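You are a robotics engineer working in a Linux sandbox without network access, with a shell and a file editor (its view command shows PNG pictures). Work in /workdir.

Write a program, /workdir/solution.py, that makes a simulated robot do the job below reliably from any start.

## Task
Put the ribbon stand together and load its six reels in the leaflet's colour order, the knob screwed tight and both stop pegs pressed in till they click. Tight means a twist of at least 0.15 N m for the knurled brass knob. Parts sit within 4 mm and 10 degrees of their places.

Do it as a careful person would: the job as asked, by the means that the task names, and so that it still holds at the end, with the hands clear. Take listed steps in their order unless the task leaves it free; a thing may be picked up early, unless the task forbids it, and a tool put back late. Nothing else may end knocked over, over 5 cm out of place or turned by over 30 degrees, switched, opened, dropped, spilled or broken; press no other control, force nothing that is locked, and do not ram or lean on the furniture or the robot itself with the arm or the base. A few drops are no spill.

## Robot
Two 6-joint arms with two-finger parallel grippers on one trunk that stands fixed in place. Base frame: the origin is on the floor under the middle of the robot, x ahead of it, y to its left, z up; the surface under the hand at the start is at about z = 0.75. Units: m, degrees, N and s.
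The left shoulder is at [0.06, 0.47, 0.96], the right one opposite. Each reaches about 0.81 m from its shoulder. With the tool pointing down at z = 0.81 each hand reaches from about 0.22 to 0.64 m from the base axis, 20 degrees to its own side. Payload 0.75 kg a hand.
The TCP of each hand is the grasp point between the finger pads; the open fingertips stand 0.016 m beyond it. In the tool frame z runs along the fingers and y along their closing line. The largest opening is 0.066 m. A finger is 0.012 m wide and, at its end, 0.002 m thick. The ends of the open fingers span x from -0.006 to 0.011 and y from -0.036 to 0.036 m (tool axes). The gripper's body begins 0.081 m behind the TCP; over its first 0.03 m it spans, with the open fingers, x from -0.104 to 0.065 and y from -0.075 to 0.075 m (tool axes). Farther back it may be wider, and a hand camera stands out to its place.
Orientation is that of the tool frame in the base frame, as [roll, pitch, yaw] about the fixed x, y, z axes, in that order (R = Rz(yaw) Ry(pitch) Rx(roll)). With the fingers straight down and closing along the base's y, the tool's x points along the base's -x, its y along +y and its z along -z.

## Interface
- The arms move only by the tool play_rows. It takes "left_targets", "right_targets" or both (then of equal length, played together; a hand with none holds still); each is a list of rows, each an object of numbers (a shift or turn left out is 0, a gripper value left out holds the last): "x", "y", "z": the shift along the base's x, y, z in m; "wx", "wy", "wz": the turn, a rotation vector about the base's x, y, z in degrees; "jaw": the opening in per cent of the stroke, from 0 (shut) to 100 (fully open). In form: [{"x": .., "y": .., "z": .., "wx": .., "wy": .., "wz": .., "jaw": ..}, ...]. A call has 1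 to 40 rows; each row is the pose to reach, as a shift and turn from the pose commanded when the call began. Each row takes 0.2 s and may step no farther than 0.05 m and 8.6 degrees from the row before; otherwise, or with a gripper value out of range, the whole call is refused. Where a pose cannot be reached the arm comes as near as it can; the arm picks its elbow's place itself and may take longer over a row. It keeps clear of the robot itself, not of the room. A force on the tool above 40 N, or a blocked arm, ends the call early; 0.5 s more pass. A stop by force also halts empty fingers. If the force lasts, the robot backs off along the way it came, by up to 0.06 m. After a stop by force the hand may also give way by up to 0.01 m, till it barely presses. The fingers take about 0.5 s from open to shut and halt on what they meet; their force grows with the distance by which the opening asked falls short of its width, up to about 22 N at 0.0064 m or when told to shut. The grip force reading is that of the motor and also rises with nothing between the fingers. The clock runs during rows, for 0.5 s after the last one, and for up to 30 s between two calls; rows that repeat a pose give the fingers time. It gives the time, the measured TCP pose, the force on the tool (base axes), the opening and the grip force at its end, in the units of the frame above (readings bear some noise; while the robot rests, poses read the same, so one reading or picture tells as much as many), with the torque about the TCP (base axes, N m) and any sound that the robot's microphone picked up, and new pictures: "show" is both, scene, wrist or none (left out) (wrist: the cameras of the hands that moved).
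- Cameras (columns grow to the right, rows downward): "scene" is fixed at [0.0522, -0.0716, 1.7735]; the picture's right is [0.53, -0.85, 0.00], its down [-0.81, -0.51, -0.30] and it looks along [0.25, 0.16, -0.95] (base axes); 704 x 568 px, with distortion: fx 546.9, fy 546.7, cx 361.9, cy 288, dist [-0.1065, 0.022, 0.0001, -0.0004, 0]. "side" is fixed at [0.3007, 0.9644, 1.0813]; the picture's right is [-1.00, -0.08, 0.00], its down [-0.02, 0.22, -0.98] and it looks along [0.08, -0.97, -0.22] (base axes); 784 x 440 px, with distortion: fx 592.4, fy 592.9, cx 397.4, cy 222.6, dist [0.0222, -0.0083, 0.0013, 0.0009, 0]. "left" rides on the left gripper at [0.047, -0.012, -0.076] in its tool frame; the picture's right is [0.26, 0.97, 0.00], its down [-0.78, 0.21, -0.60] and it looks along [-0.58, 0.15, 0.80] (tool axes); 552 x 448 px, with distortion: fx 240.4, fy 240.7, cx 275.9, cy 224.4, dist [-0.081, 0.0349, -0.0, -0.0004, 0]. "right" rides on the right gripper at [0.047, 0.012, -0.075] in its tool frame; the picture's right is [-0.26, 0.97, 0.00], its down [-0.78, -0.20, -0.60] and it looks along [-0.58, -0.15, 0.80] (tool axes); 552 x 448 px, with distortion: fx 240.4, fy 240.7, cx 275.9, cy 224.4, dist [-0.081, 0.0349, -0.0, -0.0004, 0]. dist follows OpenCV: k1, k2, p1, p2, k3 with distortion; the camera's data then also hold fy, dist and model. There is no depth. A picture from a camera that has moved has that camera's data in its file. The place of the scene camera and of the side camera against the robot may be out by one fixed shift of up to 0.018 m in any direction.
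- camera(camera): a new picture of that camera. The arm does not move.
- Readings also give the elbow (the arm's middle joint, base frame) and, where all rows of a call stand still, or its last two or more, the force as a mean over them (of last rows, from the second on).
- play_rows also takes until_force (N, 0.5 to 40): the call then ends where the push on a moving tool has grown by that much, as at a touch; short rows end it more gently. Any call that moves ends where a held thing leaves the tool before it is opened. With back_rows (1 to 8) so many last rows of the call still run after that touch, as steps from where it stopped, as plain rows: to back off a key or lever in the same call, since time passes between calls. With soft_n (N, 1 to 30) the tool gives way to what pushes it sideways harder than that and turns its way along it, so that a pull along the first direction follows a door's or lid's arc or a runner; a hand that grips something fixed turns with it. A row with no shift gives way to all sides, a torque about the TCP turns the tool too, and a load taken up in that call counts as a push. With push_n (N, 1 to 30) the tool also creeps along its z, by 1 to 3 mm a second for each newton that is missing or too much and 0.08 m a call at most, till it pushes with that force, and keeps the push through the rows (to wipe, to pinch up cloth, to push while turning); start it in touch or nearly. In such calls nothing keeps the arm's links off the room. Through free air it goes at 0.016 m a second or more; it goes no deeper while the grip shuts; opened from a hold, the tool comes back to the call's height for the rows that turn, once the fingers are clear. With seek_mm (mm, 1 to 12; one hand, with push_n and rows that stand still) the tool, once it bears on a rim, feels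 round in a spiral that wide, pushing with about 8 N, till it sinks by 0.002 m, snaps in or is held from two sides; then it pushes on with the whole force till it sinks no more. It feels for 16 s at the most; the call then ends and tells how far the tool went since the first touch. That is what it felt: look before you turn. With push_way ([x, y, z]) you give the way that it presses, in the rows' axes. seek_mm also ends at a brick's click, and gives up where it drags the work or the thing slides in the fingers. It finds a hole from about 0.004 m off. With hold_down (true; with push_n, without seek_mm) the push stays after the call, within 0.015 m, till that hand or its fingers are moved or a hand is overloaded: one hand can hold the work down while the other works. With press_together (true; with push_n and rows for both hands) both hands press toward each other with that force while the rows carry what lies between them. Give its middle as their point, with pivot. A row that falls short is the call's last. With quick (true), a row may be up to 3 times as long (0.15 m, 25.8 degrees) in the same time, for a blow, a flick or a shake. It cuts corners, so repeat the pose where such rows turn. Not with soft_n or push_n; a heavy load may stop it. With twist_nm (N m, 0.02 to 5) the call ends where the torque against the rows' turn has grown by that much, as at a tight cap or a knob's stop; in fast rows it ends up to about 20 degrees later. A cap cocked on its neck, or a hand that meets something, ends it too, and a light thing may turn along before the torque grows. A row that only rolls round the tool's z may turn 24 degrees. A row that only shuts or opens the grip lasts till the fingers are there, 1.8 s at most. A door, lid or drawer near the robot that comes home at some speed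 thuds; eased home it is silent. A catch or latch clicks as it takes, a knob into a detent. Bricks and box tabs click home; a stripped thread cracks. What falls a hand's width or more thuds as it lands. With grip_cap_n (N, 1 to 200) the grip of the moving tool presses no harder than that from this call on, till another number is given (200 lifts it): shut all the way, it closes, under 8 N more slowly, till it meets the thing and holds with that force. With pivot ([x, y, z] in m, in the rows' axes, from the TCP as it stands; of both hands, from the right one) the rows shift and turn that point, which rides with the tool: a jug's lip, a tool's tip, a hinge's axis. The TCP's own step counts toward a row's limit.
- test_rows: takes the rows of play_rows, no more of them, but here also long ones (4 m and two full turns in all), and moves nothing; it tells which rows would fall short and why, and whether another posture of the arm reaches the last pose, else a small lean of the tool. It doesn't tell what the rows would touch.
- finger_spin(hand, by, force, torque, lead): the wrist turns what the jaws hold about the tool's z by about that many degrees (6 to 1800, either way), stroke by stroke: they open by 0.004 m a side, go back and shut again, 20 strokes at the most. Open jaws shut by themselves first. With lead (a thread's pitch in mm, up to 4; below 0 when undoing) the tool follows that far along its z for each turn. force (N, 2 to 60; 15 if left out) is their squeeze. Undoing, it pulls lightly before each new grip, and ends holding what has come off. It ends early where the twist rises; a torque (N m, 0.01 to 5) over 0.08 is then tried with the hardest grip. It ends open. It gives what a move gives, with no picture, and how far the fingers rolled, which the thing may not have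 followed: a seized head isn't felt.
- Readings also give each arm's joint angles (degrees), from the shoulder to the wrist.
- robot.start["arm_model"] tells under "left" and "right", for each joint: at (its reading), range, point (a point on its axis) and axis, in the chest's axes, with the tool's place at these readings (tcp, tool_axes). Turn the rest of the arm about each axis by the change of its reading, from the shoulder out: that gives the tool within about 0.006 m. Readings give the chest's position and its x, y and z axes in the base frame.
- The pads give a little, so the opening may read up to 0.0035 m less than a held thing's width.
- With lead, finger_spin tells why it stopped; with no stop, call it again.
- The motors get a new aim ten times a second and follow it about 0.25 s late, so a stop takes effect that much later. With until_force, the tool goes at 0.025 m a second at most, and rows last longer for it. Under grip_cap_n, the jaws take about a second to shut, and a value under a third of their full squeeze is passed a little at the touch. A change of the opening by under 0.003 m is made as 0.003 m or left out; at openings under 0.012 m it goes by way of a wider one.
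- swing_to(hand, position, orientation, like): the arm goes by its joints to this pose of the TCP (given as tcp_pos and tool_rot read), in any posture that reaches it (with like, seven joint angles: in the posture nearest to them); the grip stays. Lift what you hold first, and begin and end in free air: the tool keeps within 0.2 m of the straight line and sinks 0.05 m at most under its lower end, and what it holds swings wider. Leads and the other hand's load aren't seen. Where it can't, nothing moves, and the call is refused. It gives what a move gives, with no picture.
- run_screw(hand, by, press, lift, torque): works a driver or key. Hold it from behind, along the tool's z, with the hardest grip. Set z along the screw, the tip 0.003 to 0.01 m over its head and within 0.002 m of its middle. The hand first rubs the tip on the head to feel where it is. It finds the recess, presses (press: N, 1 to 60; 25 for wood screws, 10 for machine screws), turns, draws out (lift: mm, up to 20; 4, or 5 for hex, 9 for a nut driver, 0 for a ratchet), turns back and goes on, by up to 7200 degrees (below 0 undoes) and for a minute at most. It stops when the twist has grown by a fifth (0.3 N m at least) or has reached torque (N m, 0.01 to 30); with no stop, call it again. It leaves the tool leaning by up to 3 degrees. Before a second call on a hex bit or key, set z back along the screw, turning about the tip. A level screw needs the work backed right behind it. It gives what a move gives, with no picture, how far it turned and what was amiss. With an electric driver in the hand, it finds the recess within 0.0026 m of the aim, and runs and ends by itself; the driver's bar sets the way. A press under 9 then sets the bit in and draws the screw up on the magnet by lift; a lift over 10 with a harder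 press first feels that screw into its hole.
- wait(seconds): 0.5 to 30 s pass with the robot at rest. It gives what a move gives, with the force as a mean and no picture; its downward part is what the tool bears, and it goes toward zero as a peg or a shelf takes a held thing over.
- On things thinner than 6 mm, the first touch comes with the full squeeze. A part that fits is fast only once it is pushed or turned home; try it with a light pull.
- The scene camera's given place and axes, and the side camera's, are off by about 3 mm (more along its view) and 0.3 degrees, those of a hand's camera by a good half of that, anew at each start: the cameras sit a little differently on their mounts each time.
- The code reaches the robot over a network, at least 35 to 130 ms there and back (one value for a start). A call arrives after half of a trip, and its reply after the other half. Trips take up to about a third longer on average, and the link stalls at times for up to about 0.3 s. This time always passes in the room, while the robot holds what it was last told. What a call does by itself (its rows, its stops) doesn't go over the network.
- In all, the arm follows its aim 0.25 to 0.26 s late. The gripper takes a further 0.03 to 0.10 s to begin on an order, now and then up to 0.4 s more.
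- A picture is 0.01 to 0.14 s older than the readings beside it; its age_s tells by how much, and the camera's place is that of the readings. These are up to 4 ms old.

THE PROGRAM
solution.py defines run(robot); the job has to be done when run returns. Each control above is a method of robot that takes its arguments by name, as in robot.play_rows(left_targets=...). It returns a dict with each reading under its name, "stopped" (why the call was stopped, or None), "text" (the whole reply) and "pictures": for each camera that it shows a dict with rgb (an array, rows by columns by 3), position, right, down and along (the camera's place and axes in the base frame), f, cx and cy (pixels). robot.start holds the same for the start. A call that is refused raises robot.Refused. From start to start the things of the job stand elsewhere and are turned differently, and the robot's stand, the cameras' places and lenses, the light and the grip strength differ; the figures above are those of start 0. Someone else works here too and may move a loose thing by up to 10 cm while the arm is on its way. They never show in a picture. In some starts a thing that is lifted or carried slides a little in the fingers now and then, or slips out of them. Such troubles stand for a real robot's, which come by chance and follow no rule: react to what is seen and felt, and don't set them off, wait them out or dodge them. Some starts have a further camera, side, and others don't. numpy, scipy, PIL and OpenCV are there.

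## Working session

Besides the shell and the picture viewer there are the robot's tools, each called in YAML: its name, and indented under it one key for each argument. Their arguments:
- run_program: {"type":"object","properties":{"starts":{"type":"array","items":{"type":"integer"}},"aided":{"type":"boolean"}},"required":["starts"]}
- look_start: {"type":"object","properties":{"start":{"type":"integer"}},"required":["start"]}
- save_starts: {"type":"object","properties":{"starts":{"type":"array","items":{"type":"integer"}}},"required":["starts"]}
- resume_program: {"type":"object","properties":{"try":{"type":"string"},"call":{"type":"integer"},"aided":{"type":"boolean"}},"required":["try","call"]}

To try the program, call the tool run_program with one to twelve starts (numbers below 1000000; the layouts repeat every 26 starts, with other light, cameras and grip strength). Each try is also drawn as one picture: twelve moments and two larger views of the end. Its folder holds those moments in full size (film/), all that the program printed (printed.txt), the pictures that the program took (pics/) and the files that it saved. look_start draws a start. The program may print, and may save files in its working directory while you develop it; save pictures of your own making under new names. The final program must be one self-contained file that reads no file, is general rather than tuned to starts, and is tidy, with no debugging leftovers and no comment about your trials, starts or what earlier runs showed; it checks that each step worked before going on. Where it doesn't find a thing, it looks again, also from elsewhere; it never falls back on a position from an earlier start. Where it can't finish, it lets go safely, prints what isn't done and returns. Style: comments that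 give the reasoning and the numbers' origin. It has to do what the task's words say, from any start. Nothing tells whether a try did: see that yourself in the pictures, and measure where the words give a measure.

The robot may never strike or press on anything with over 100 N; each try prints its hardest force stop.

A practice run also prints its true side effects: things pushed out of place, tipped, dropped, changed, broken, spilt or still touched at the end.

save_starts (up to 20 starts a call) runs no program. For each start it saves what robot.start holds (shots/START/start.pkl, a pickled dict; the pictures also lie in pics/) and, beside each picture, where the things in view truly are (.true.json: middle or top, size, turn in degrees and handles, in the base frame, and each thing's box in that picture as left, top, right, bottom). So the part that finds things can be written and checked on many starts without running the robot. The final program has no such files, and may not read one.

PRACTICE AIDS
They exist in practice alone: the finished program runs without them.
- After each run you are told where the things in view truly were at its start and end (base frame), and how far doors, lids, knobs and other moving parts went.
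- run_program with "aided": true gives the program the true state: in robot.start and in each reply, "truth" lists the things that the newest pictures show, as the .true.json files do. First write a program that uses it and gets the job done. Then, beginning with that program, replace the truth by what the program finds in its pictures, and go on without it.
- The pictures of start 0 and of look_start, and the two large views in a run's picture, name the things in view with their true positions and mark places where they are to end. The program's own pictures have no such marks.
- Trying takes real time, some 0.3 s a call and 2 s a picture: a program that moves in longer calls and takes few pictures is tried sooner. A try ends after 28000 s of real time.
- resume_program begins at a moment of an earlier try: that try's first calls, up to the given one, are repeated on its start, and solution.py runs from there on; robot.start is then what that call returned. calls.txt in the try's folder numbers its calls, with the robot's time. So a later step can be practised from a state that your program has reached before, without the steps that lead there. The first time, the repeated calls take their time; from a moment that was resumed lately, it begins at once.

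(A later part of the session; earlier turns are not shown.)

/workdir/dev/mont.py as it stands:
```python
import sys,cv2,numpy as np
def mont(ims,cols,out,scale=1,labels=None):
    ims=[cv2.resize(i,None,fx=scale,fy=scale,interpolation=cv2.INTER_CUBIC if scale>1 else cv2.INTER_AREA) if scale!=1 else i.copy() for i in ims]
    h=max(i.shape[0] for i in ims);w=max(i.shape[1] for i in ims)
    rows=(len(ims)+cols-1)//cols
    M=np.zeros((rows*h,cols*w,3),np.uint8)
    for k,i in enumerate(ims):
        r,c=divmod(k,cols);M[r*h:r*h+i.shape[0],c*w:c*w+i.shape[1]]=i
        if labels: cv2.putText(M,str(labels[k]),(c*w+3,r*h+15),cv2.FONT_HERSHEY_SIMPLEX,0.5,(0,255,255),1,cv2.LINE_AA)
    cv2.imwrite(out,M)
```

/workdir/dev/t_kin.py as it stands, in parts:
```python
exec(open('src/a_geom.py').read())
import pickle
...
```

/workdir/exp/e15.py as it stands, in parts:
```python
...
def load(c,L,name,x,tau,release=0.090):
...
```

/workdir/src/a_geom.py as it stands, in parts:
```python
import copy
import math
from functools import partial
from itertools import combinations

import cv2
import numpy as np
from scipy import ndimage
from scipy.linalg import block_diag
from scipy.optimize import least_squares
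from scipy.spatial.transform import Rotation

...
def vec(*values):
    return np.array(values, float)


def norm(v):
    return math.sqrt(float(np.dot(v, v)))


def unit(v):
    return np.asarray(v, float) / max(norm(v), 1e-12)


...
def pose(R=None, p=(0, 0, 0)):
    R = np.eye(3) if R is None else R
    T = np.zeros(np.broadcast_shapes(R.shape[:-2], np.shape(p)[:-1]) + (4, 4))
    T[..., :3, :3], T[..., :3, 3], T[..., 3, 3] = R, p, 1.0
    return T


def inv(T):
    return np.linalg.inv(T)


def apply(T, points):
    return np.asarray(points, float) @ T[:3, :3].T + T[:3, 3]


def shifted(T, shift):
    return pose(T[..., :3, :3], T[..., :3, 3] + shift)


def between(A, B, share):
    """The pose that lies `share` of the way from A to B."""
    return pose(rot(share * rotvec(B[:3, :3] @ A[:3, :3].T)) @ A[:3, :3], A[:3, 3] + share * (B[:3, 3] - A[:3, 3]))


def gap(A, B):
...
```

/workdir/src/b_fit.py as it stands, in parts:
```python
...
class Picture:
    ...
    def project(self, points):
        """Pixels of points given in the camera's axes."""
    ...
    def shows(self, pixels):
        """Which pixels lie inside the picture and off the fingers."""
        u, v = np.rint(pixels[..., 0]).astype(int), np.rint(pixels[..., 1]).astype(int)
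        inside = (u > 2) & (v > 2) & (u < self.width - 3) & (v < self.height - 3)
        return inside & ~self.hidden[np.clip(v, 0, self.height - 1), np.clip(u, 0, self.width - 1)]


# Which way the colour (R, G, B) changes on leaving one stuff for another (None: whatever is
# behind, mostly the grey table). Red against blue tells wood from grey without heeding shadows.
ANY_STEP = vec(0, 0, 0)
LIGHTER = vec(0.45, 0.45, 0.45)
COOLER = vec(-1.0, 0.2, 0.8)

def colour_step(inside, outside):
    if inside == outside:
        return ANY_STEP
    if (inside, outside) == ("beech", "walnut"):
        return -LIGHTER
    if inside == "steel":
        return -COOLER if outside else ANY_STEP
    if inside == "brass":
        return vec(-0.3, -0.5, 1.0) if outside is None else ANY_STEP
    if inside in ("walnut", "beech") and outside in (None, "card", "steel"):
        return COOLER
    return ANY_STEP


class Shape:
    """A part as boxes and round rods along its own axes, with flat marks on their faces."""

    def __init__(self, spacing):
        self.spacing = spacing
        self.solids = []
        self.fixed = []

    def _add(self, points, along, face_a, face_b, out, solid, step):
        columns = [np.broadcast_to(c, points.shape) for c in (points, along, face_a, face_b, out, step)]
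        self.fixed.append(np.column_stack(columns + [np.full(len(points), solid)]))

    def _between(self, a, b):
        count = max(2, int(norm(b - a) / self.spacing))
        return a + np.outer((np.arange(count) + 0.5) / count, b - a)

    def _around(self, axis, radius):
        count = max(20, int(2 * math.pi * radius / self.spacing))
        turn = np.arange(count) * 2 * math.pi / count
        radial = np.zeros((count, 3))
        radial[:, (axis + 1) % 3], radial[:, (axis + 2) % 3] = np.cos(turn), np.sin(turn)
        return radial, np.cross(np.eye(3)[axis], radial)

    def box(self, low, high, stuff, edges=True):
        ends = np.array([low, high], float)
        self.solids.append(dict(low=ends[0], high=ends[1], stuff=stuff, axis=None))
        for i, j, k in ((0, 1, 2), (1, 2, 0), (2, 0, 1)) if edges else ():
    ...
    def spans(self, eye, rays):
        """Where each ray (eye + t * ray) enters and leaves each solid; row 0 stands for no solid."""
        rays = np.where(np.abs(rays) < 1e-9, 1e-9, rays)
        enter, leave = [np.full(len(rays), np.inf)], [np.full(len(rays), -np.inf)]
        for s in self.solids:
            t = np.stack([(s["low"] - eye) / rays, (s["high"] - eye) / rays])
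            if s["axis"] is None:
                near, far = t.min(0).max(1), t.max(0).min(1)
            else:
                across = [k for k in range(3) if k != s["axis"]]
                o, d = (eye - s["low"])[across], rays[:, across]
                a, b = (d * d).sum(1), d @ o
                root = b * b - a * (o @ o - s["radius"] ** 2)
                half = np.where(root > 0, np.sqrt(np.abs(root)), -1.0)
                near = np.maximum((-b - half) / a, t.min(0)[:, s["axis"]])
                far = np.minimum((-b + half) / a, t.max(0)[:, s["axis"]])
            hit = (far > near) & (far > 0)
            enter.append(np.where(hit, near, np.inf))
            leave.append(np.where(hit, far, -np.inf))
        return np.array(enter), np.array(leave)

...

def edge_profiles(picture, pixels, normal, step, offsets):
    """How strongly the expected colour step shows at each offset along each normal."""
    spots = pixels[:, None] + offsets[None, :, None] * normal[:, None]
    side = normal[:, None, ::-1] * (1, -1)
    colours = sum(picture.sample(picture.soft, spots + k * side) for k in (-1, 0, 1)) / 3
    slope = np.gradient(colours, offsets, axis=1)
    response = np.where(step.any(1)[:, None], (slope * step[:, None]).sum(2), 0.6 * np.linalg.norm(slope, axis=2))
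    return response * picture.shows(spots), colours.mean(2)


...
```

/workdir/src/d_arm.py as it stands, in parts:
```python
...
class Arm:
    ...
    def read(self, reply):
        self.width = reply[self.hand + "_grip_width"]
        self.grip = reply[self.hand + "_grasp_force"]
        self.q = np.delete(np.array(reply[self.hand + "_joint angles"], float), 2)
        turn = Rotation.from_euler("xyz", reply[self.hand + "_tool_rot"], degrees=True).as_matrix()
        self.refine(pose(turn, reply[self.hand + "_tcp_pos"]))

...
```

View /workdir/v/lay.png

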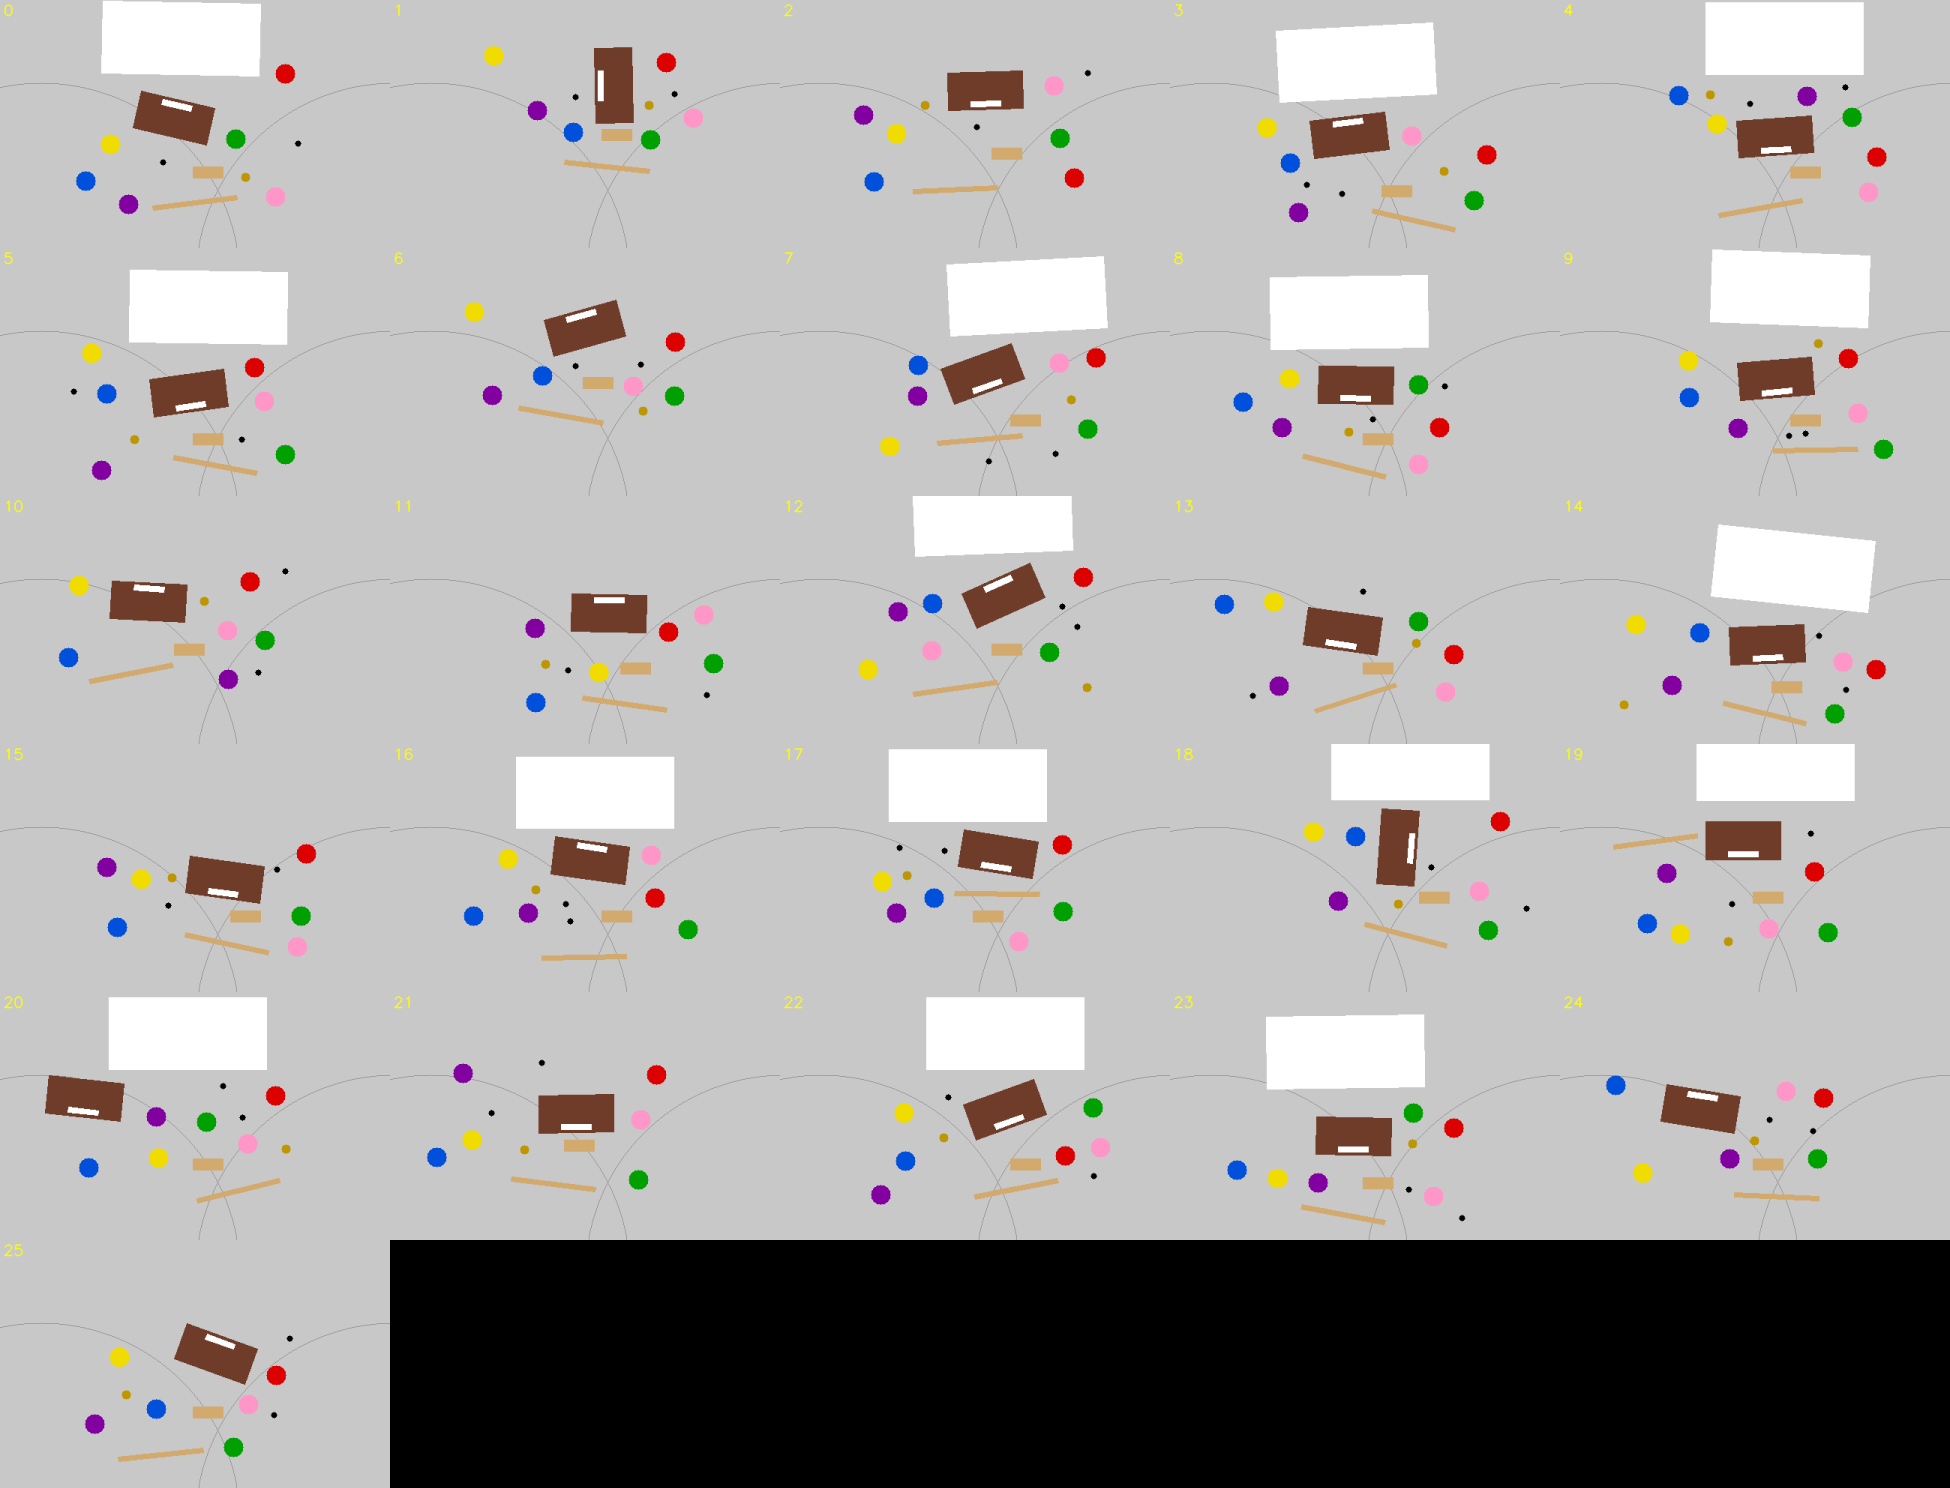

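View /workdir/v/b.png

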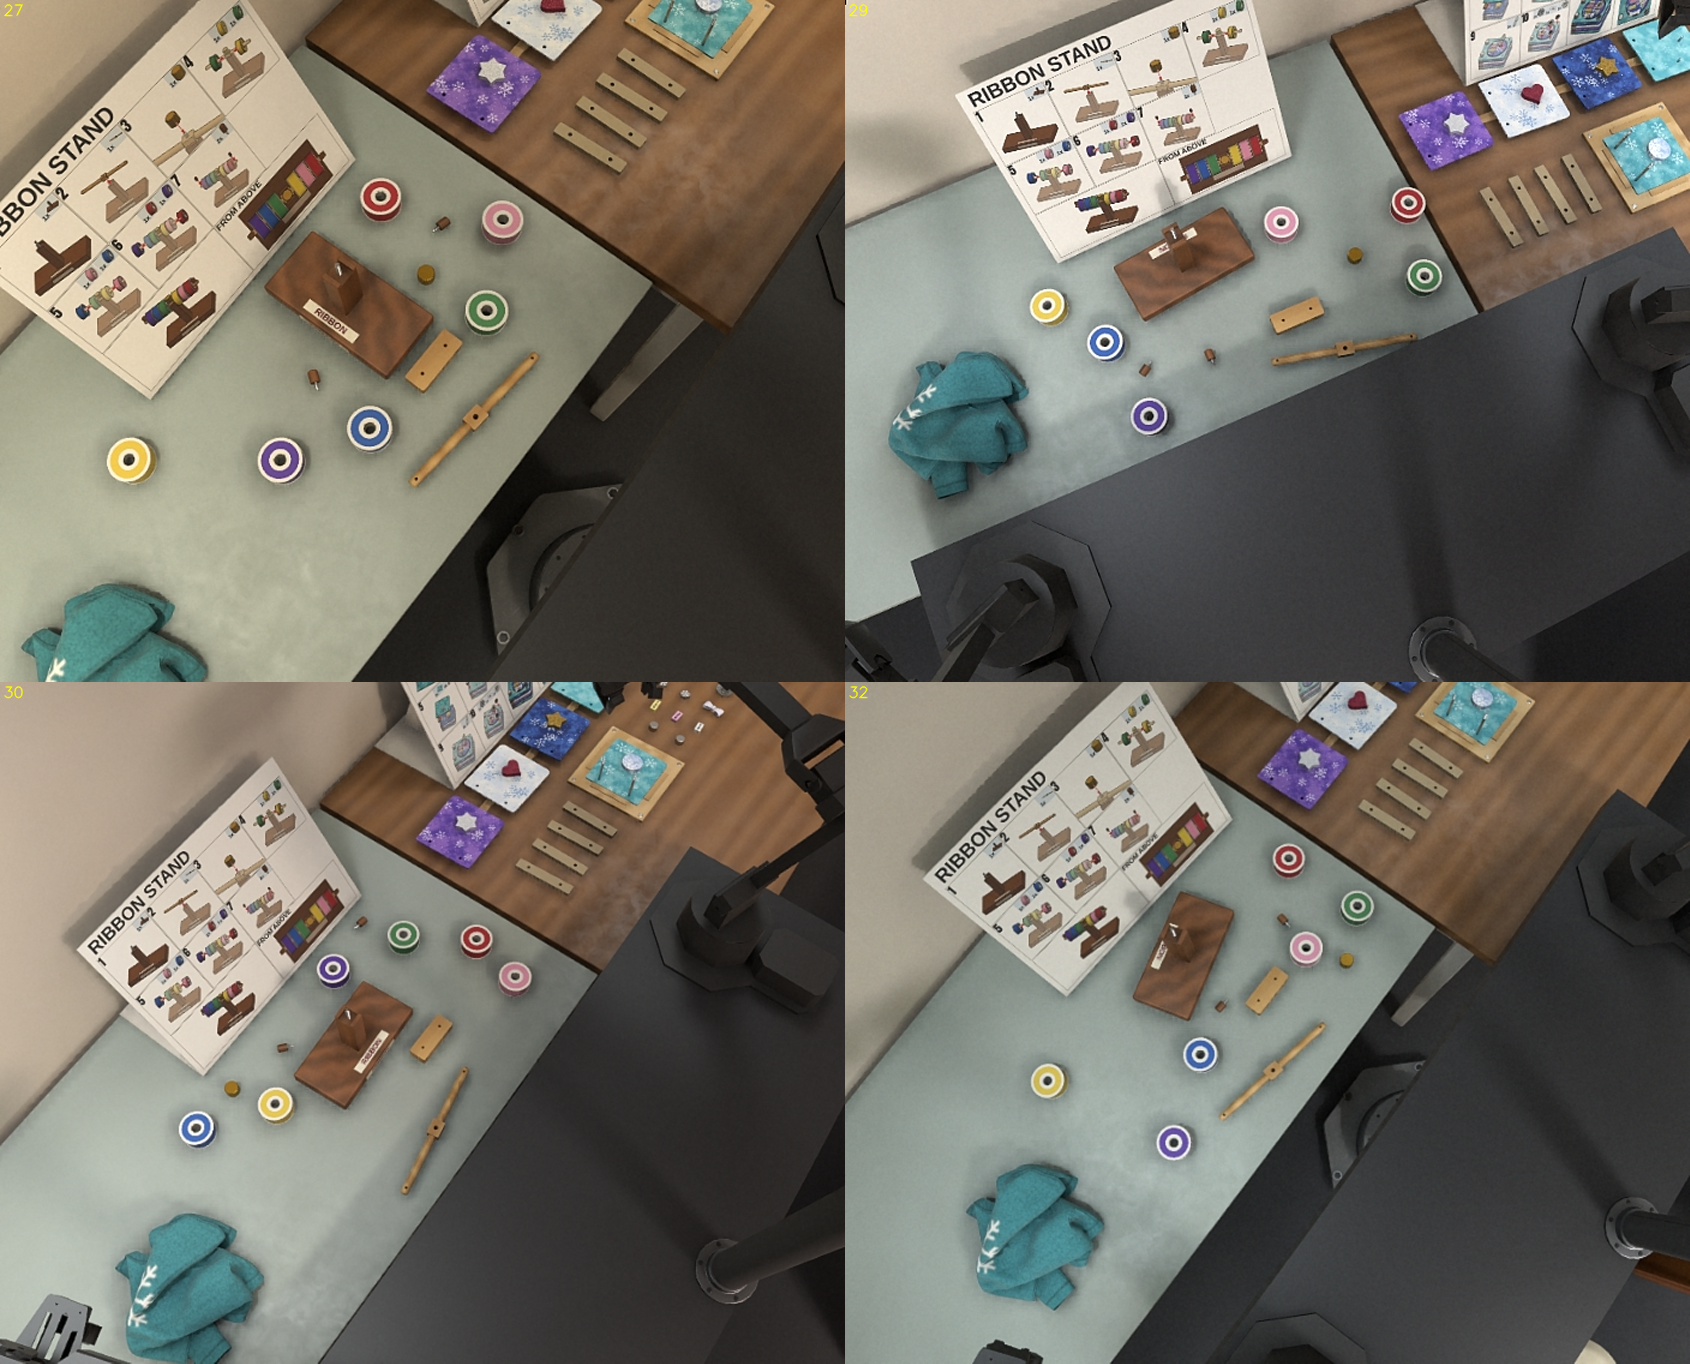

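```bash
cd /workdir && cat exp/e8.py | head -60; ls runs; grep -l "stand" exp/e7.py exp/e9.py; cat runs/01[0-2]*/printed.txt | head -70
```

```text
def job(c,L,R):
    t0=time.time(); print('wall',time.strftime('%X'))
    c.park(R); c.calibrate(L); S=c.W['stand']; sh=stand_shape()
    S=c.see(L,sh,S,vec(1.5,1.5,3,.01,.01,.005),30,tag='stand')
    side=1 if S[0,1]>0 else -1; hd=bearing(side*S[:3,1])
    G=lambda back:tool(apply(S,(0,0,0.095)),hd,45,hd,at=(0.004,0,0.010+back))
    c.go(L,G(0.05),jaw=0.05)
    S=c.see(L,sh,S,vec(1.5,1.5,3,.01,.01,.005),30,tag='stand'); L.glide(G(0)); st(c,L,G(0),way=G(0)[:3,2],within=0.001,along=0.002)
    S=c.see(L,sh,S,vec(1.5,1.5,3,.01,.01,.005),10,tag='stand')
    L.set_jaw(0,4); print('w',L.width,L.grip); H=inv(L.tool())@S
    T=shifted(L.tool(),(0,0,0.03)); L.glide(T,0.005); print('lag',(L.tool()-T)[:3,3]*1000,ff(L.aim-L.q),c.reply['left_ft_force'])
    V=c.see(L,sh,L.tool()@H,vec(5,5,3,.005,.005,.005),10,tag='lifted'); print(V[:3,3],rotvec(V[:3,:3]@S[:3,:3].T))
    N=pose(rot_z(bearing(S[:3,0])+37),(0.46,0.2,TABLE)) if c.robot.start['truth'] and abs(S[0,3]-0.53)<0.02 else shifted(S,(-0.02,0.02,0))
    L.glide(shifted(N@inv(H),(0,0,0.03)),0.01); L.glide(shifted(N@inv(H),(0,0,0.0)),0.004); L.relax()
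    V=c.see(L,sh,L.tool()@H,vec(5,5,3,.005,.005,.005),10,tag='down'); print(V[:3,3],rotvec(V[:3,:3]@N[:3,:3].T))
    L.set_jaw(0.05); L.glide(L.tool()@pose(None,(0,0,-0.06)))
    S=c.W['stand']=c.see(L,sh,N,vec(1.5,1.5,3,.01,.01,.005),20,tag='stand')
    B=c.W['cross bar']; along=lambda B:bearing(B[:3,0]) if abs(wrap(bearing(B[:3,0])+90))<90 else bearing(B[:3,0])+180
    at=(0.004,0,0.0175)
    c.go(L,tool(B[:3,3]+(0,0,0.05),along(B),at=at),jaw=0.04)
    B=c.see(L,BAR,B,vec(1,1.5,5,.01,.01,.005),tag='bar'); st(c,L,tool(B[:3,3]+(0,0,0.015),along(B),at=at),within=0.001)
    B=c.see(L,BAR,B,vec(1,1.5,5,.01,.01,.005),tag='bar'); L.glide(tool(B[:3,3],along(B),at=at),0.004); st(c,L,tool(B[:3,3],along(B),at=at),within=0.001)
    L.set_jaw(0,4); print('w',L.width,L.grip); H=inv(L.tool())@B
    L.glide(shifted(L.tool(),(0,0,0.04)))
    B=c.see(L,BAR,L.tool()@H,vec(2,8,2,.004,.002,.003),tag='held'); H=inv(L.tool())@B; print('H',H[:3,3]*1000,rotvec(H[:3,:3]))
    flip=pose(rot_z(0 if S[:3,0]@B[:3,0]>0 else 180))
    goal=lambda h:S@pose(None,(0,0,STUD_TOP+0.008+h))@flip@inv(H)
    L.glide(shifted(L.tool(),(0,0,0.14)),0.02)
    c.go(L,goal(0.02),skip=['cross bar'])
    for h in (0.005,0.004):
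        P=L.look(); B=c.see(L,BAR,L.tool()@H,vec(2,8,2,.004,.002,.003),0,P=P,tag='held'); H=inv(L.tool())@B
        S=c.see(L,sh,S,vec(1.5,1.5,3,.01,.01,.005),10,[(BAR,c.F.X)],P,tag='stand'); print('  rel',(inv(S)@B)[:3,3]*1000,rotvec((inv(S)@B@flip)[:3,:3]),'H',H[:3,3]*1000)
        st(c,L,goal(h),tip=H[:3,3])
    for h in (-0.004,-0.016,-0.026,-0.030):
        L.glide(goal(h),0.003); print(c.n,'lag',(L.tool()-goal(h))[:3,3]*1000,c.reply['left_ft_force'])
        P=L.look(); B=c.see(L,BAR,L.tool()@H,vec(2,8,2,.004,.002,.003),0,P=P,tag='held')
        S2=c.see(L,sh,S,vec(1.5,1.5,3,.01,.01,.005),10,[(BAR,c.F.X)],P,tag='stand'); print('  rel',(inv(S2)@B)[:3,3]*1000,rotvec((inv(S2)@B@flip)[:3,:3]))
    L.relax(); L.set_jaw(0.035); L.glide(shifted(L.tool(),(0,0,0.04)),jaw=0.05)
    S=c.W['stand']=c.see(L,stand_shape(True),S,vec(1.5,1.5,3,.01,.01,.005),10,tag='done'); c.W['cross bar']=S@pose(None,(0,0,BAR_AXIS))
    print('wall',time.strftime('%X'))
003_start1
004_start0
005_start0
006_start14
007_start2
008_start14
009_start14
010_start14
011_start14
012_start14
013_start0
013_start10
013_start23
014_start0
014_start10
014_start14
015_start14
016_start24
017_start24
018_start24
019_start24
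020_start24
021_start24
022_start24
023_start24
024_start24
025_start24
026_start24
027_start24
028_start24
029_start27
029_start29
029_start30
029_start32
029_start33
029_start37
029_start38
029_start40
029_start44
029_start45
029_start46
029_start51
exp/e7.py
exp/e9.py
Traceback (most recent call last):
  File "solution.py", line 951, in run
    c=LabCell(robot)
  File "solution.py", line 882, in __init__
    s.arms={h:Arm(s,h) for h in SIDE}
              ~~~^^^^^
  File "solution.py", line 629, in __init__
    self.given_mount = inv(forward(hand, self.q)[0]) @ Picture(cell.robot.start["pictures"][hand]).place
                                                               ~~~~~~~~~~~~~~~~~~~~~~~~~~~~^^^^^^
KeyError: 'right'
Traceback (most recent call last):
  File "solution.py", line 954, in run
    try: job(c,c.arms['left'],c.arms['right'])
         ~~~^^^^^^^^^^^^^^^^^^^^^^^^^^^^^^^^^^
  File "solution.py", line 960, in job
    L.glide(shifted(L.tool(),(0,0,0.04)),jaw=0.066)
    ~~~~~~~^^^^^^^^^^^^^^^^^^^^^^^^^^^^^^^^^^^^^^^^
  File "solution.py", line 782, in glide
    raise Trouble(f"the {self.hand} arm can't go straight to its goal")
<run_path>.Trouble: the left arm can't go straight to its goal
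side [  63.46   35.99  121.34 -148.08   65.57  -17.65]
6 see side share 0.52 n 322 off [ 2.08 -4.07  3.27] [0.36 0.47 0.61]
9 see knob share 0.79 n 47 off [-1.74  2.72 -5.72] [ 0.06 -0.21 -0.  ]
   settle True in 3 [0.02 0.06 0.22] 0.35
13 see knob share 0.84 n 59 off [ 0.4  -0.07  0.52] [ 0.33  0.34 -0.  ]
  [14 swing_to] stopped (left hand): the force on the tool passed its limit at 58 N (the readings are from after the stop); the commanded pose is now the measured one ['stops so far: 1, the hardest at 58 N', 'stopped (left hand): the force on the tool passed its limit at 58 N (the readings are from after the stop); the commanded pose is now the measured one']
  [15 swing_to] stopped (left hand): the force on the tool passed its limit at 57 N (the readings are from after the stop); the commanded pose is now the measured one ['stops so far: 2, the hardest at 58 N', 'stopped (left hand): the force on the tool passed its limit at 57 N (the readings are from after the stop); the commanded pose is now the measured one']
  [16 swing_to] stopped (left hand): the force on the tool passed its limit at 52 N (the readings are from after the stop); the commanded pose is now the measured one ['stops so far: 3, the hardest at 58 N', 'stopped (left hand): the force on the tool passed its limit at 52 N (the readings are from after the stop); the commanded pose is now the measured one']
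  [17 swing_to] stopped (left hand): the force on the tool passed its limit at 47 N (the readings are from after the stop); the commanded pose is now the measured one ['stops so far: 4, the hardest at 58 N', 'stopped (left hand): the force on the tool passed its limit at 47 N (the readings are from after the stop); the commanded pose is now the measured one']
  [18 swing_to] stopped (left hand): the force on the tool passed its limit at 51 N (the readings are from after the stop); the commanded pose is now the measured one ['stops so far: 5, the hardest at 58 N', 'stopped (left hand): the force on the tool passed its limit at 51 N (the readings are from after the stop); the commanded pose is now the measured one']
  [19 swing_to] stopped (left hand): the force on the tool passed its limit at 64 N (the readings are from after the stop); the commanded pose is now the measured one ['stops so far: 6, the hardest at 64 N', 'stopped (left hand): the force on the tool passed its limit at 64 N (the readings are from after the stop); the commanded pose is now the measured one']
  [20 swing_to] stopped (left hand): the force on the tool passed its limit at 51 N (the readings are from after the stop); the commanded pose is now the measured one ['stops so far: 7, the hardest at 64 N', 'stopped (left hand): the force on the tool passed its limit at 51 N (the readings are from after the stop); the commanded pose is now the measured one']
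   settle False in 7 [-1.92  0.43  6.45] 0.78
21 see knob share 0.86 n 67 off [-0.19 -0.01  0.84] [ 0.65  0.15 -0.  ]
before [ 0.1   0.53 15.52]
  [22 play_rows] None ['stops so far: 7, the hardest at 64 N']
w 0.0218 31.9
  [23 play_rows] None ['stops so far: 7, the hardest at 64 N']
24 see held share 0.86 n 50 off [0.71 2.28 0.57] [-0.99 -0.64 -0.01]
H [ 0.24  2.95 15.13] [ 25.68 177.84  -0.36]
  [25 play_rows] None ['stops so far: 7, the hardest at 64 N']
  [26 play_rows] None ['stops so far: 7, the hardest at 64 N']
27 see held share 0.89 n 52 off [-0.08 -0.08 -0.02] [-0.   -0.12 -0.  ]
27 see stand share 0.66 n 293 off [ 3.78 -0.63  3.22] [-0.5   0.09 -0.82]
  rel [  1.62  -7.   168.64] H [ 0.23  2.84 15.15]
  [28 swing_to] None ['stops so far: 7, the hardest at 64 N']
  [29 swing_to] None ['stops so far: 7, the hardest at 64 N']
  [30 swing_to] None ['stops so far: 7, the hardest at 64 N']
  [31 swing_to] None ['stops so far: 7, the hardest at 64 N']
  [32 swing_to] None ['stops so far: 7, the hardest at 64 N']
  [33 swing_to] None ['stops so far: 7, the hardest at 64 N']
  [34 swing_to] None ['stops so far: 7, the hardest at 64 N']
   settle False in 7 [ 1.13  0.87 -0.43] 1.9
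35 see held share 0.82 n 47 off [ 0.58 -0.08 -0.38] [1.25 4.14 0.1 ]
35 see stand share 0.64 n 264 off [ 0.25  0.2  -0.22] [ 0.32 -0.05  0.03]
  rel [ -1.57   1.82 154.95] H [-0.21  3.24 15.52]
  [36 swing_to] None ['stops so far: 7, the hardest at 64 N']
  [37 swing_to] None ['stops so far: 7, the hardest at 64 N']
  [38 swing_to] None ['stops so far: 7, the hardest at 64 N']
  [39 swing_to] None ['stops so far: 7, the hardest at 64 N']
  [40 swing_to] None ['stops so far: 7, the hardest at 64 N']
  [41 swing_to] None ['stops so far: 7, the hardest at 64 N']
```

```bash
cd /workdir
cp -r src old_src; python3 - <<'E'
import pickle
d=pickle.load(open('/workdir/runs/029_start27/survey.pkl','rb'))
s=d['start']; print(s.keys()); print({k:(v if k!='rgb' else v.shape) for k,v in s['pictures']['scene'].items()})
print(d['scene']['text'][:600]); print(d['scene'].keys())
for t in d['scene']['truth']: print({k:v for k,v in t.items() if k in('name','centre','size','yaw')})
E
```

```text
dict_keys(['stopped', 'text', 't', 'left_tcp_pos', 'left_tool_rot', 'left_ft_force', 'left_wrist_torque', 'left_grip_width', 'left_grasp_force', 'left_joint angles', 'left_elbow', 'right_tcp_pos', 'right_tool_rot', 'right_ft_force', 'right_wrist_torque', 'right_grip_width', 'right_grasp_force', 'right_joint angles', 'right_elbow', 'chest position', 'chest axes', 'truth', 'pictures', 'arm_model'])
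{'position': array([0.29  , 0.1924, 1.7103]), 'right': array([-0.7844, -0.6203,  0.    ]), 'down': array([-0.5926,  0.7494, -0.2953]), 'along': array([ 0.1832, -0.2316, -0.9554]), 'f': 658.9, 'cx': 361.9, 'cy': 288.0, 'fy': 658.6, 'dist': array([-1.065e-01,  2.200e-02,  1.000e-04, -4.000e-04,  0.000e+00]), 'model': 'radial', 'age_s': 0.024, 'rgb': (568, 704, 3)}
taken
dict_keys(['stopped', 'text', 'taken', 'truth', 'pictures'])
{'name': 'ribbon stand base', 'centre': [0.582, -0.017, 0.82], 'size': [0.2, 0.1, 0.141], 'yaw': -179.0}
{'name': 'cross bar', 'centre': [0.365, 0.001, 0.758], 'size': [0.226, 0.02, 0.016], 'yaw': -96.0}
{'name': 'purple ribbon reel', 'centre': [0.516, 0.188, 0.762], 'size': [0.054, 0.054, 0.024], 'yaw': -119.0}
{'name': 'blue ribbon reel', 'centre': [0.457, 0.092, 0.762], 'size': [0.054, 0.054, 0.024], 'yaw': 121.0}
{'name': 'green ribbon reel', 'centre': [0.436, -0.115, 0.762], 'size': [0.054, 0.054, 0.024], 'yaw': 6.0}
{'name': 'yellow ribbon reel', 'centre': [0.661, 0.303, 0.762], 'size': [0.054, 0.054, 0.024], 'yaw': 151.0}
{'name': 'pink ribbon reel', 'centre': [0.496, -0.229, 0.762], 'size': [0.054, 0.054, 0.024], 'yaw': -49.0}
{'name': 'red ribbon reel', 'centre': [0.643, -0.157, 0.762], 'size': [0.054, 0.054, 0.024], 'yaw': 50.0}
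{'name': 'knurled brass knob', 'centre': [0.53, -0.11, 0.758], 'size': [0.023, 0.023, 0.017], 'yaw': -127.0}
{'name': 'stop peg', 'centre': [0.559, -0.178, 0.756], 'size': [0.013, 0.013, 0.027], 'yaw': -102.0}
{'name': 'stop peg', 'centre': [0.552, 0.086, 0.756], 'size': [0.013, 0.013, 0.027], 'yaw': -34.0}
{'name': 'spacer strip', 'centre': [0.47, -0.559, 0.754], 'size': [0.019, 0.11, 0.009], 'yaw': -92.0}
{'name': 'teal t-shirt', 'centre': [0.513, 0.502, 0.772]}
{'name': 'spacer strip', 'centre': [0.47, -0.506, 0.754], 'size': [0.019, 0.11, 0.009], 'yaw': -89.0}
{'name': 'album back board', 'centre': [0.47, -0.7, 0.788], 'size': [0.125, 0.115, 0.06], 'yaw': -90.0}
{'name': 'spacer strip', 'centre': [0.47, -0.453, 0.754], 'size': [0.019, 0.11, 0.009], 'yaw': -91.0}
```

```bash
cd /workdir && python3 - <<'E'
import re
s=open('src/a_geom.py').read()
s=s.replace("""import math
from functools import partial
from itertools import combinations
""","""import math
from collections import namedtuple
from functools import partial
from itertools import product
""").replace("""from scipy.linalg import block_diag
from scipy.optimize import least_squares
""","""from scipy.optimize import least_squares, linear_sum_assignment
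""")
s=s.replace('''def shifted(T, shift):
    return pose(T[..., :3, :3], T[..., :3, 3] + shift)
''','''def shifted(T, shift):
    return pose(T[..., :3, :3], T[..., :3, 3] + shift)


def turned(T, R, pivot=(0, 0, 0)):
    """T turned by R (base axes) about its own point `pivot`."""
    R = R @ T[:3, :3]
    return pose(R, apply(T, pivot) - R @ np.asarray(pivot, float))
''')
open('src/a_geom.py','w').write(s)
s=open('src/b_fit.py').read()
a=s.index("def colour_step"); b=s.index("def edge_profiles")
new='''def colour_step(inside, outside):
    if inside == outside:
        return ANY_STEP
    if (inside, outside) == ("beech", "walnut"):
        return -LIGHTER
    if inside == "steel":
        return -COOLER if outside in ("walnut", "beech") else ANY_STEP
    if inside == "brass":
        return vec(-0.3, -0.5, 1.0) if outside == "table" else ANY_STEP
    if inside in ("walnut", "beech") and outside in ("table", "steel"):
        return COOLER
    return ANY_STEP


# A box from `low` to `high`, or (with `axis`) a round rod between them.
Solid = namedtuple("Solid", "low high stuff axis radius sides rounded", defaults=(None, 0.0, False, 0.0))


class Shape:
    """A part as boxes and round rods along its own axes, with flat marks on their faces."""

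    def __init__(self, spacing=0.002):
        self.spacing = spacing
        self.solids = []
        self.fixed = []

    def _add(self, points, along, face_a, face_b, out, solid, step):
        columns = [np.broadcast_to(c, points.shape) for c in (points, along, face_a, face_b, out, step)]
        self.fixed.append(np.column_stack(columns + [np.full(len(points), solid)]))

    def _between(self, a, b):
        count = max(2, int(norm(b - a) / self.spacing))
        return a + np.outer((np.arange(count) + 0.5) / count, b - a)

    def _around(self, axis, radius):
        count = max(20, int(2 * math.pi * radius / self.spacing))
        turn = np.arange(count) * 2 * math.pi / count
        radial = np.zeros((count, 3))
        radial[:, (axis + 1) % 3], radial[:, (axis + 2) % 3] = np.cos(turn), np.sin(turn)
        return radial, np.cross(np.eye(3)[axis], radial)

    def box(self, low, high, stuff, edges=True):
        ends = np.array([low, high], float)
        self.solids.append(Solid(*ends, stuff))
        for i, j, k in ((0, 1, 2), (1, 2, 0), (2, 0, 1)) if edges else ():
            for a, b in product((0, 1), repeat=2):
                line = ends.copy()
                line[:, j], line[:, k] = ends[a, j], ends[b, k]
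                face_a, face_b = np.eye(3)[j] * (2 * a - 1), np.eye(3)[k] * (2 * b - 1)
                self._add(self._between(*line), np.eye(3)[i], face_a, face_b, face_a + face_b,
                          len(self.solids) - 1, ANY_STEP)
        return self

    def rod(self, axis, start, length, radius, stuff, rims=(0, 1), sides=True, rounded=0.0):
        """Rounded rims lie that much further in, and show as an edge only in outline."""
        start = np.array(start, float)
        direction = np.eye(3)[axis]
        self.solids.append(Solid(start, start + length * direction, stuff, axis, radius, sides, rounded))
        radial, along = self._around(axis, radius)
        for end in rims:
            cap = direction * (2 * end - 1)
            points = start + end * length * direction + radius * radial - rounded * (cap + radial)
            self._add(points, along, cap, radial, cap + radial, len(self.solids) - 1, ANY_STEP)
        return self

    def ring(self, centre, axis, facing, radius, step):
        """A circle drawn on a face; `step` is the change of colour going outward."""
        radial, along = self._around(axis, radius)
        face = facing * np.eye(3)[axis]
        self._add(np.array(centre, float) + radius * radial, along, face, face, radial, -1, step)

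    def line(self, a, b, face, out, step):
        """A straight edge drawn on a face; `step` is the change of colour going toward `out`."""
        self._add(self._between(a, b), unit(b - a), face, face, unit(out), -1, step)

    def patch(self, centre, half_a, half_b, face, step):
        """A rectangle drawn on a face."""
        centre, half_a, half_b = (np.array(v, float) for v in (centre, half_a, half_b))
        for out, along in ((half_a, half_b), (-half_a, half_b), (half_b, half_a), (-half_b, half_a)):
            self.line(centre + out - along, centre + out + along, face, out, step)

    def distance(self, points):
        """How far points lie outside the shape."""
        least = np.inf
        for s in self.solids:
            beyond = list(np.moveaxis(np.abs(points - (s.low + s.high) / 2) - (s.high - s.low) / 2, -1, 0))
            if s.axis is not None:
                beyond = [beyond.pop(s.axis), np.hypot(*beyond) - s.radius]
            outside = np.sqrt(sum(np.maximum(b, 0) ** 2 for b in beyond))
            least = np.minimum(least, outside + np.minimum(np.max(beyond, axis=0), 0))
        return least

    def balls(self):
        """Balls (x, y, z, radius) that roughly fill the shape."""
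        balls = []
        for s in self.solids:
            half = np.maximum((s.high - s.low) / 2, s.radius * (np.arange(3) != s.axis))
            radius = max(half.min(), 0.004)
            room = np.maximum(half - radius, 0)
            for offset in product(*(np.linspace(-r, r, int(np.ceil(r / radius / 1.5)) + 1) for r in room)):
                balls.append((*((s.low + s.high) / 2 + offset), radius))
        return np.array(balls)

    def spans(self, eye, rays):
        """Where each ray (eye + t * ray) enters and leaves each solid."""
        rays = np.where(np.abs(rays) < 1e-9, 1e-9, rays)
        enter, leave = [np.full(len(rays), np.inf)], [np.full(len(rays), -np.inf)]
        for s in self.solids:
            t = np.stack([(s.low - eye) / rays, (s.high - eye) / rays])
            if s.axis is None:
                near, far = t.min(0).max(1), t.max(0).min(1)
            else:
                across = [k for k in range(3) if k != s.axis]
                o, d = (eye - s.low)[across], rays[:, across]
                a, b = (d * d).sum(1), d @ o
                root = b * b - a * (o @ o - s.radius ** 2)
                half = np.where(root > 0, np.sqrt(np.abs(root)), -1.0)
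                near = np.maximum((-b - half) / a, t.min(0)[:, s.axis])
                far = np.minimum((-b + half) / a, t.max(0)[:, s.axis])
            hit = (far > near) & (far > 0)
            enter.append(np.where(hit, near, np.inf))
            leave.append(np.where(hit, far, -np.inf))
        return np.array(enter), np.array(leave)

    def hides(self, eye, points):
        """Which points lie behind the shape; a graze of under 1 mm is an edge of its own."""
        rays = points - eye
        length = np.linalg.norm(rays, axis=1)
        enter, leave = self.spans(eye, rays / length[:, None])
        return (np.minimum(leave, length) - enter > 0.001).any(0)

    def edges(self, eye):
        """The edge points that face `eye`: place, direction, outward side, colour step and solid.

        The solid is -1 for all points but those of the outline.
        """
        rows = list(self.fixed)
        for index, s in enumerate(self.solids):
            if not s.sides:
                continue
            direction = np.eye(3)[s.axis]
            toward = (eye - s.low) * (1 - direction)
            cos = s.radius / norm(toward)
            for sign in (-1, 1) if cos < 1 else ():
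                out = cos * unit(toward) + sign * math.sqrt(1 - cos * cos) * np.cross(direction, unit(toward))
                points = self._between(s.low, s.high) + s.radius * out
                columns = (points, direction, toward, -toward, out, ANY_STEP)
                rows.append(np.column_stack([np.broadcast_to(c, points.shape) for c in columns]
                                            + [np.full(len(points), index)]))
        rows = np.vstack(rows)
        points, along, face_a, face_b, out, step = np.split(rows[:, :18], 6, axis=1)
        solid = rows[:, 18].astype(int)
        view = (eye - points) / np.linalg.norm(eye - points, axis=1)[:, None]
        front_a, front_b = (face_a * view).sum(1), (face_b * view).sum(1)
        outline = (front_a > 0) != (front_b > 0)
        rounded = np.array([s.rounded for s in self.solids] + [0.0])[solid]
        keep = np.where(solid < 0, front_a > 0.15, outline | ((front_a > 0) & (rounded == 0)))
        keep &= np.abs((along * view).sum(1)) < 0.97
        keep[keep] = ~self.hides(eye, (points + rounded[:, None] * out)[keep])
        return points[keep], along[keep], out[keep], step[keep], np.where(outline, solid, -1)[keep]


def visible_edges(picture, shape, X, screens=()):
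    """Edge points of `shape` at pose X (camera axes), with their pixels and outward picture normals.

    `screens` are (shape, pose) pairs of other things that may stand in front or behind.
    """
    points, along, out, step, solid = shape.edges(inv(X)[:3, 3])
    seen = apply(X, points)
    pixels = picture.project(seen)
    keep = (seen[:, 2] > 0.02) & picture.shows(pixels)
    for other, Y in screens:
        keep[keep] = ~other.hides(inv(Y)[:3, 3], apply(inv(Y), seen[keep]))
    points, along, out, step, solid, pixels = (a[keep] for a in (points, along, out, step, solid, pixels))
    past = apply(X, points + 0.001 * out)
    layers = [(shape, X), *screens]
    stuffs = [stuff for other, _ in layers for stuff in ["table"] + [s.stuff for s in other.solids]]
    behind = np.vstack([other.spans(inv(Y)[:3, 3], past @ Y[:3, :3])[0] for other, Y in layers]).argmin(0)
    for own, other in set(zip(solid[solid >= 0], behind[solid >= 0])):
        step[(solid == own) & (behind == other)] = colour_step(shape.solids[own].stuff, stuffs[other])
    tangent = picture.project(apply(X, points + 1e-4 * along)) - pixels
    stretch = np.linalg.norm(tangent, axis=1) + 1e-9
    normal = tangent[:, ::-1] * (1, -1) / stretch[:, None]
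    normal *= np.sign(((picture.project(apply(X, points + 1e-4 * out)) - pixels) * normal).sum(1) + 1e-12)[:, None]
    # Points closer than 3 px share their error, so they count for less; so do edges of unknown colours.
    weight = np.minimum(1.0, stretch * 1e4 * shape.spacing / 3.0) * np.where(step.any(1), 1.0, 0.5)
    return points, pixels, normal, step, weight


'''
s=s[:a]+new+s[b:]
s=s.replace('''# Which way the colour (R, G, B) changes on leaving one stuff for another (None: whatever is
# behind, mostly the grey table). Red against blue tells wood from grey without heeding shadows.''','''# Which way the colour (R, G, B) changes on leaving one stuff for another.
# Red against blue tells wood from the grey table without heeding shadows.''')
s=s.replace('''"""Where each ray (eye + t * ray) enters and leaves each solid."""''','''"""Where each ray (eye + t * ray) enters and leaves each solid; row 0 stands for no solid."""''')
open('src/b_fit.py','w').write(s)
E
python3 - <<'E'
import pickle,numpy as np,sys
sys.path.insert(0,'/workdir/dev')
from mont import mont
import cv2
d=pickle.load(open('/workdir/runs/029_start27/survey.pkl','rb'))
ims=[v[3]['rgb'][:,:,::-1] for v in d['views']]
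mont(ims,5,'/workdir/v/a.png',0.7)
E
```

```text
(no output)
```

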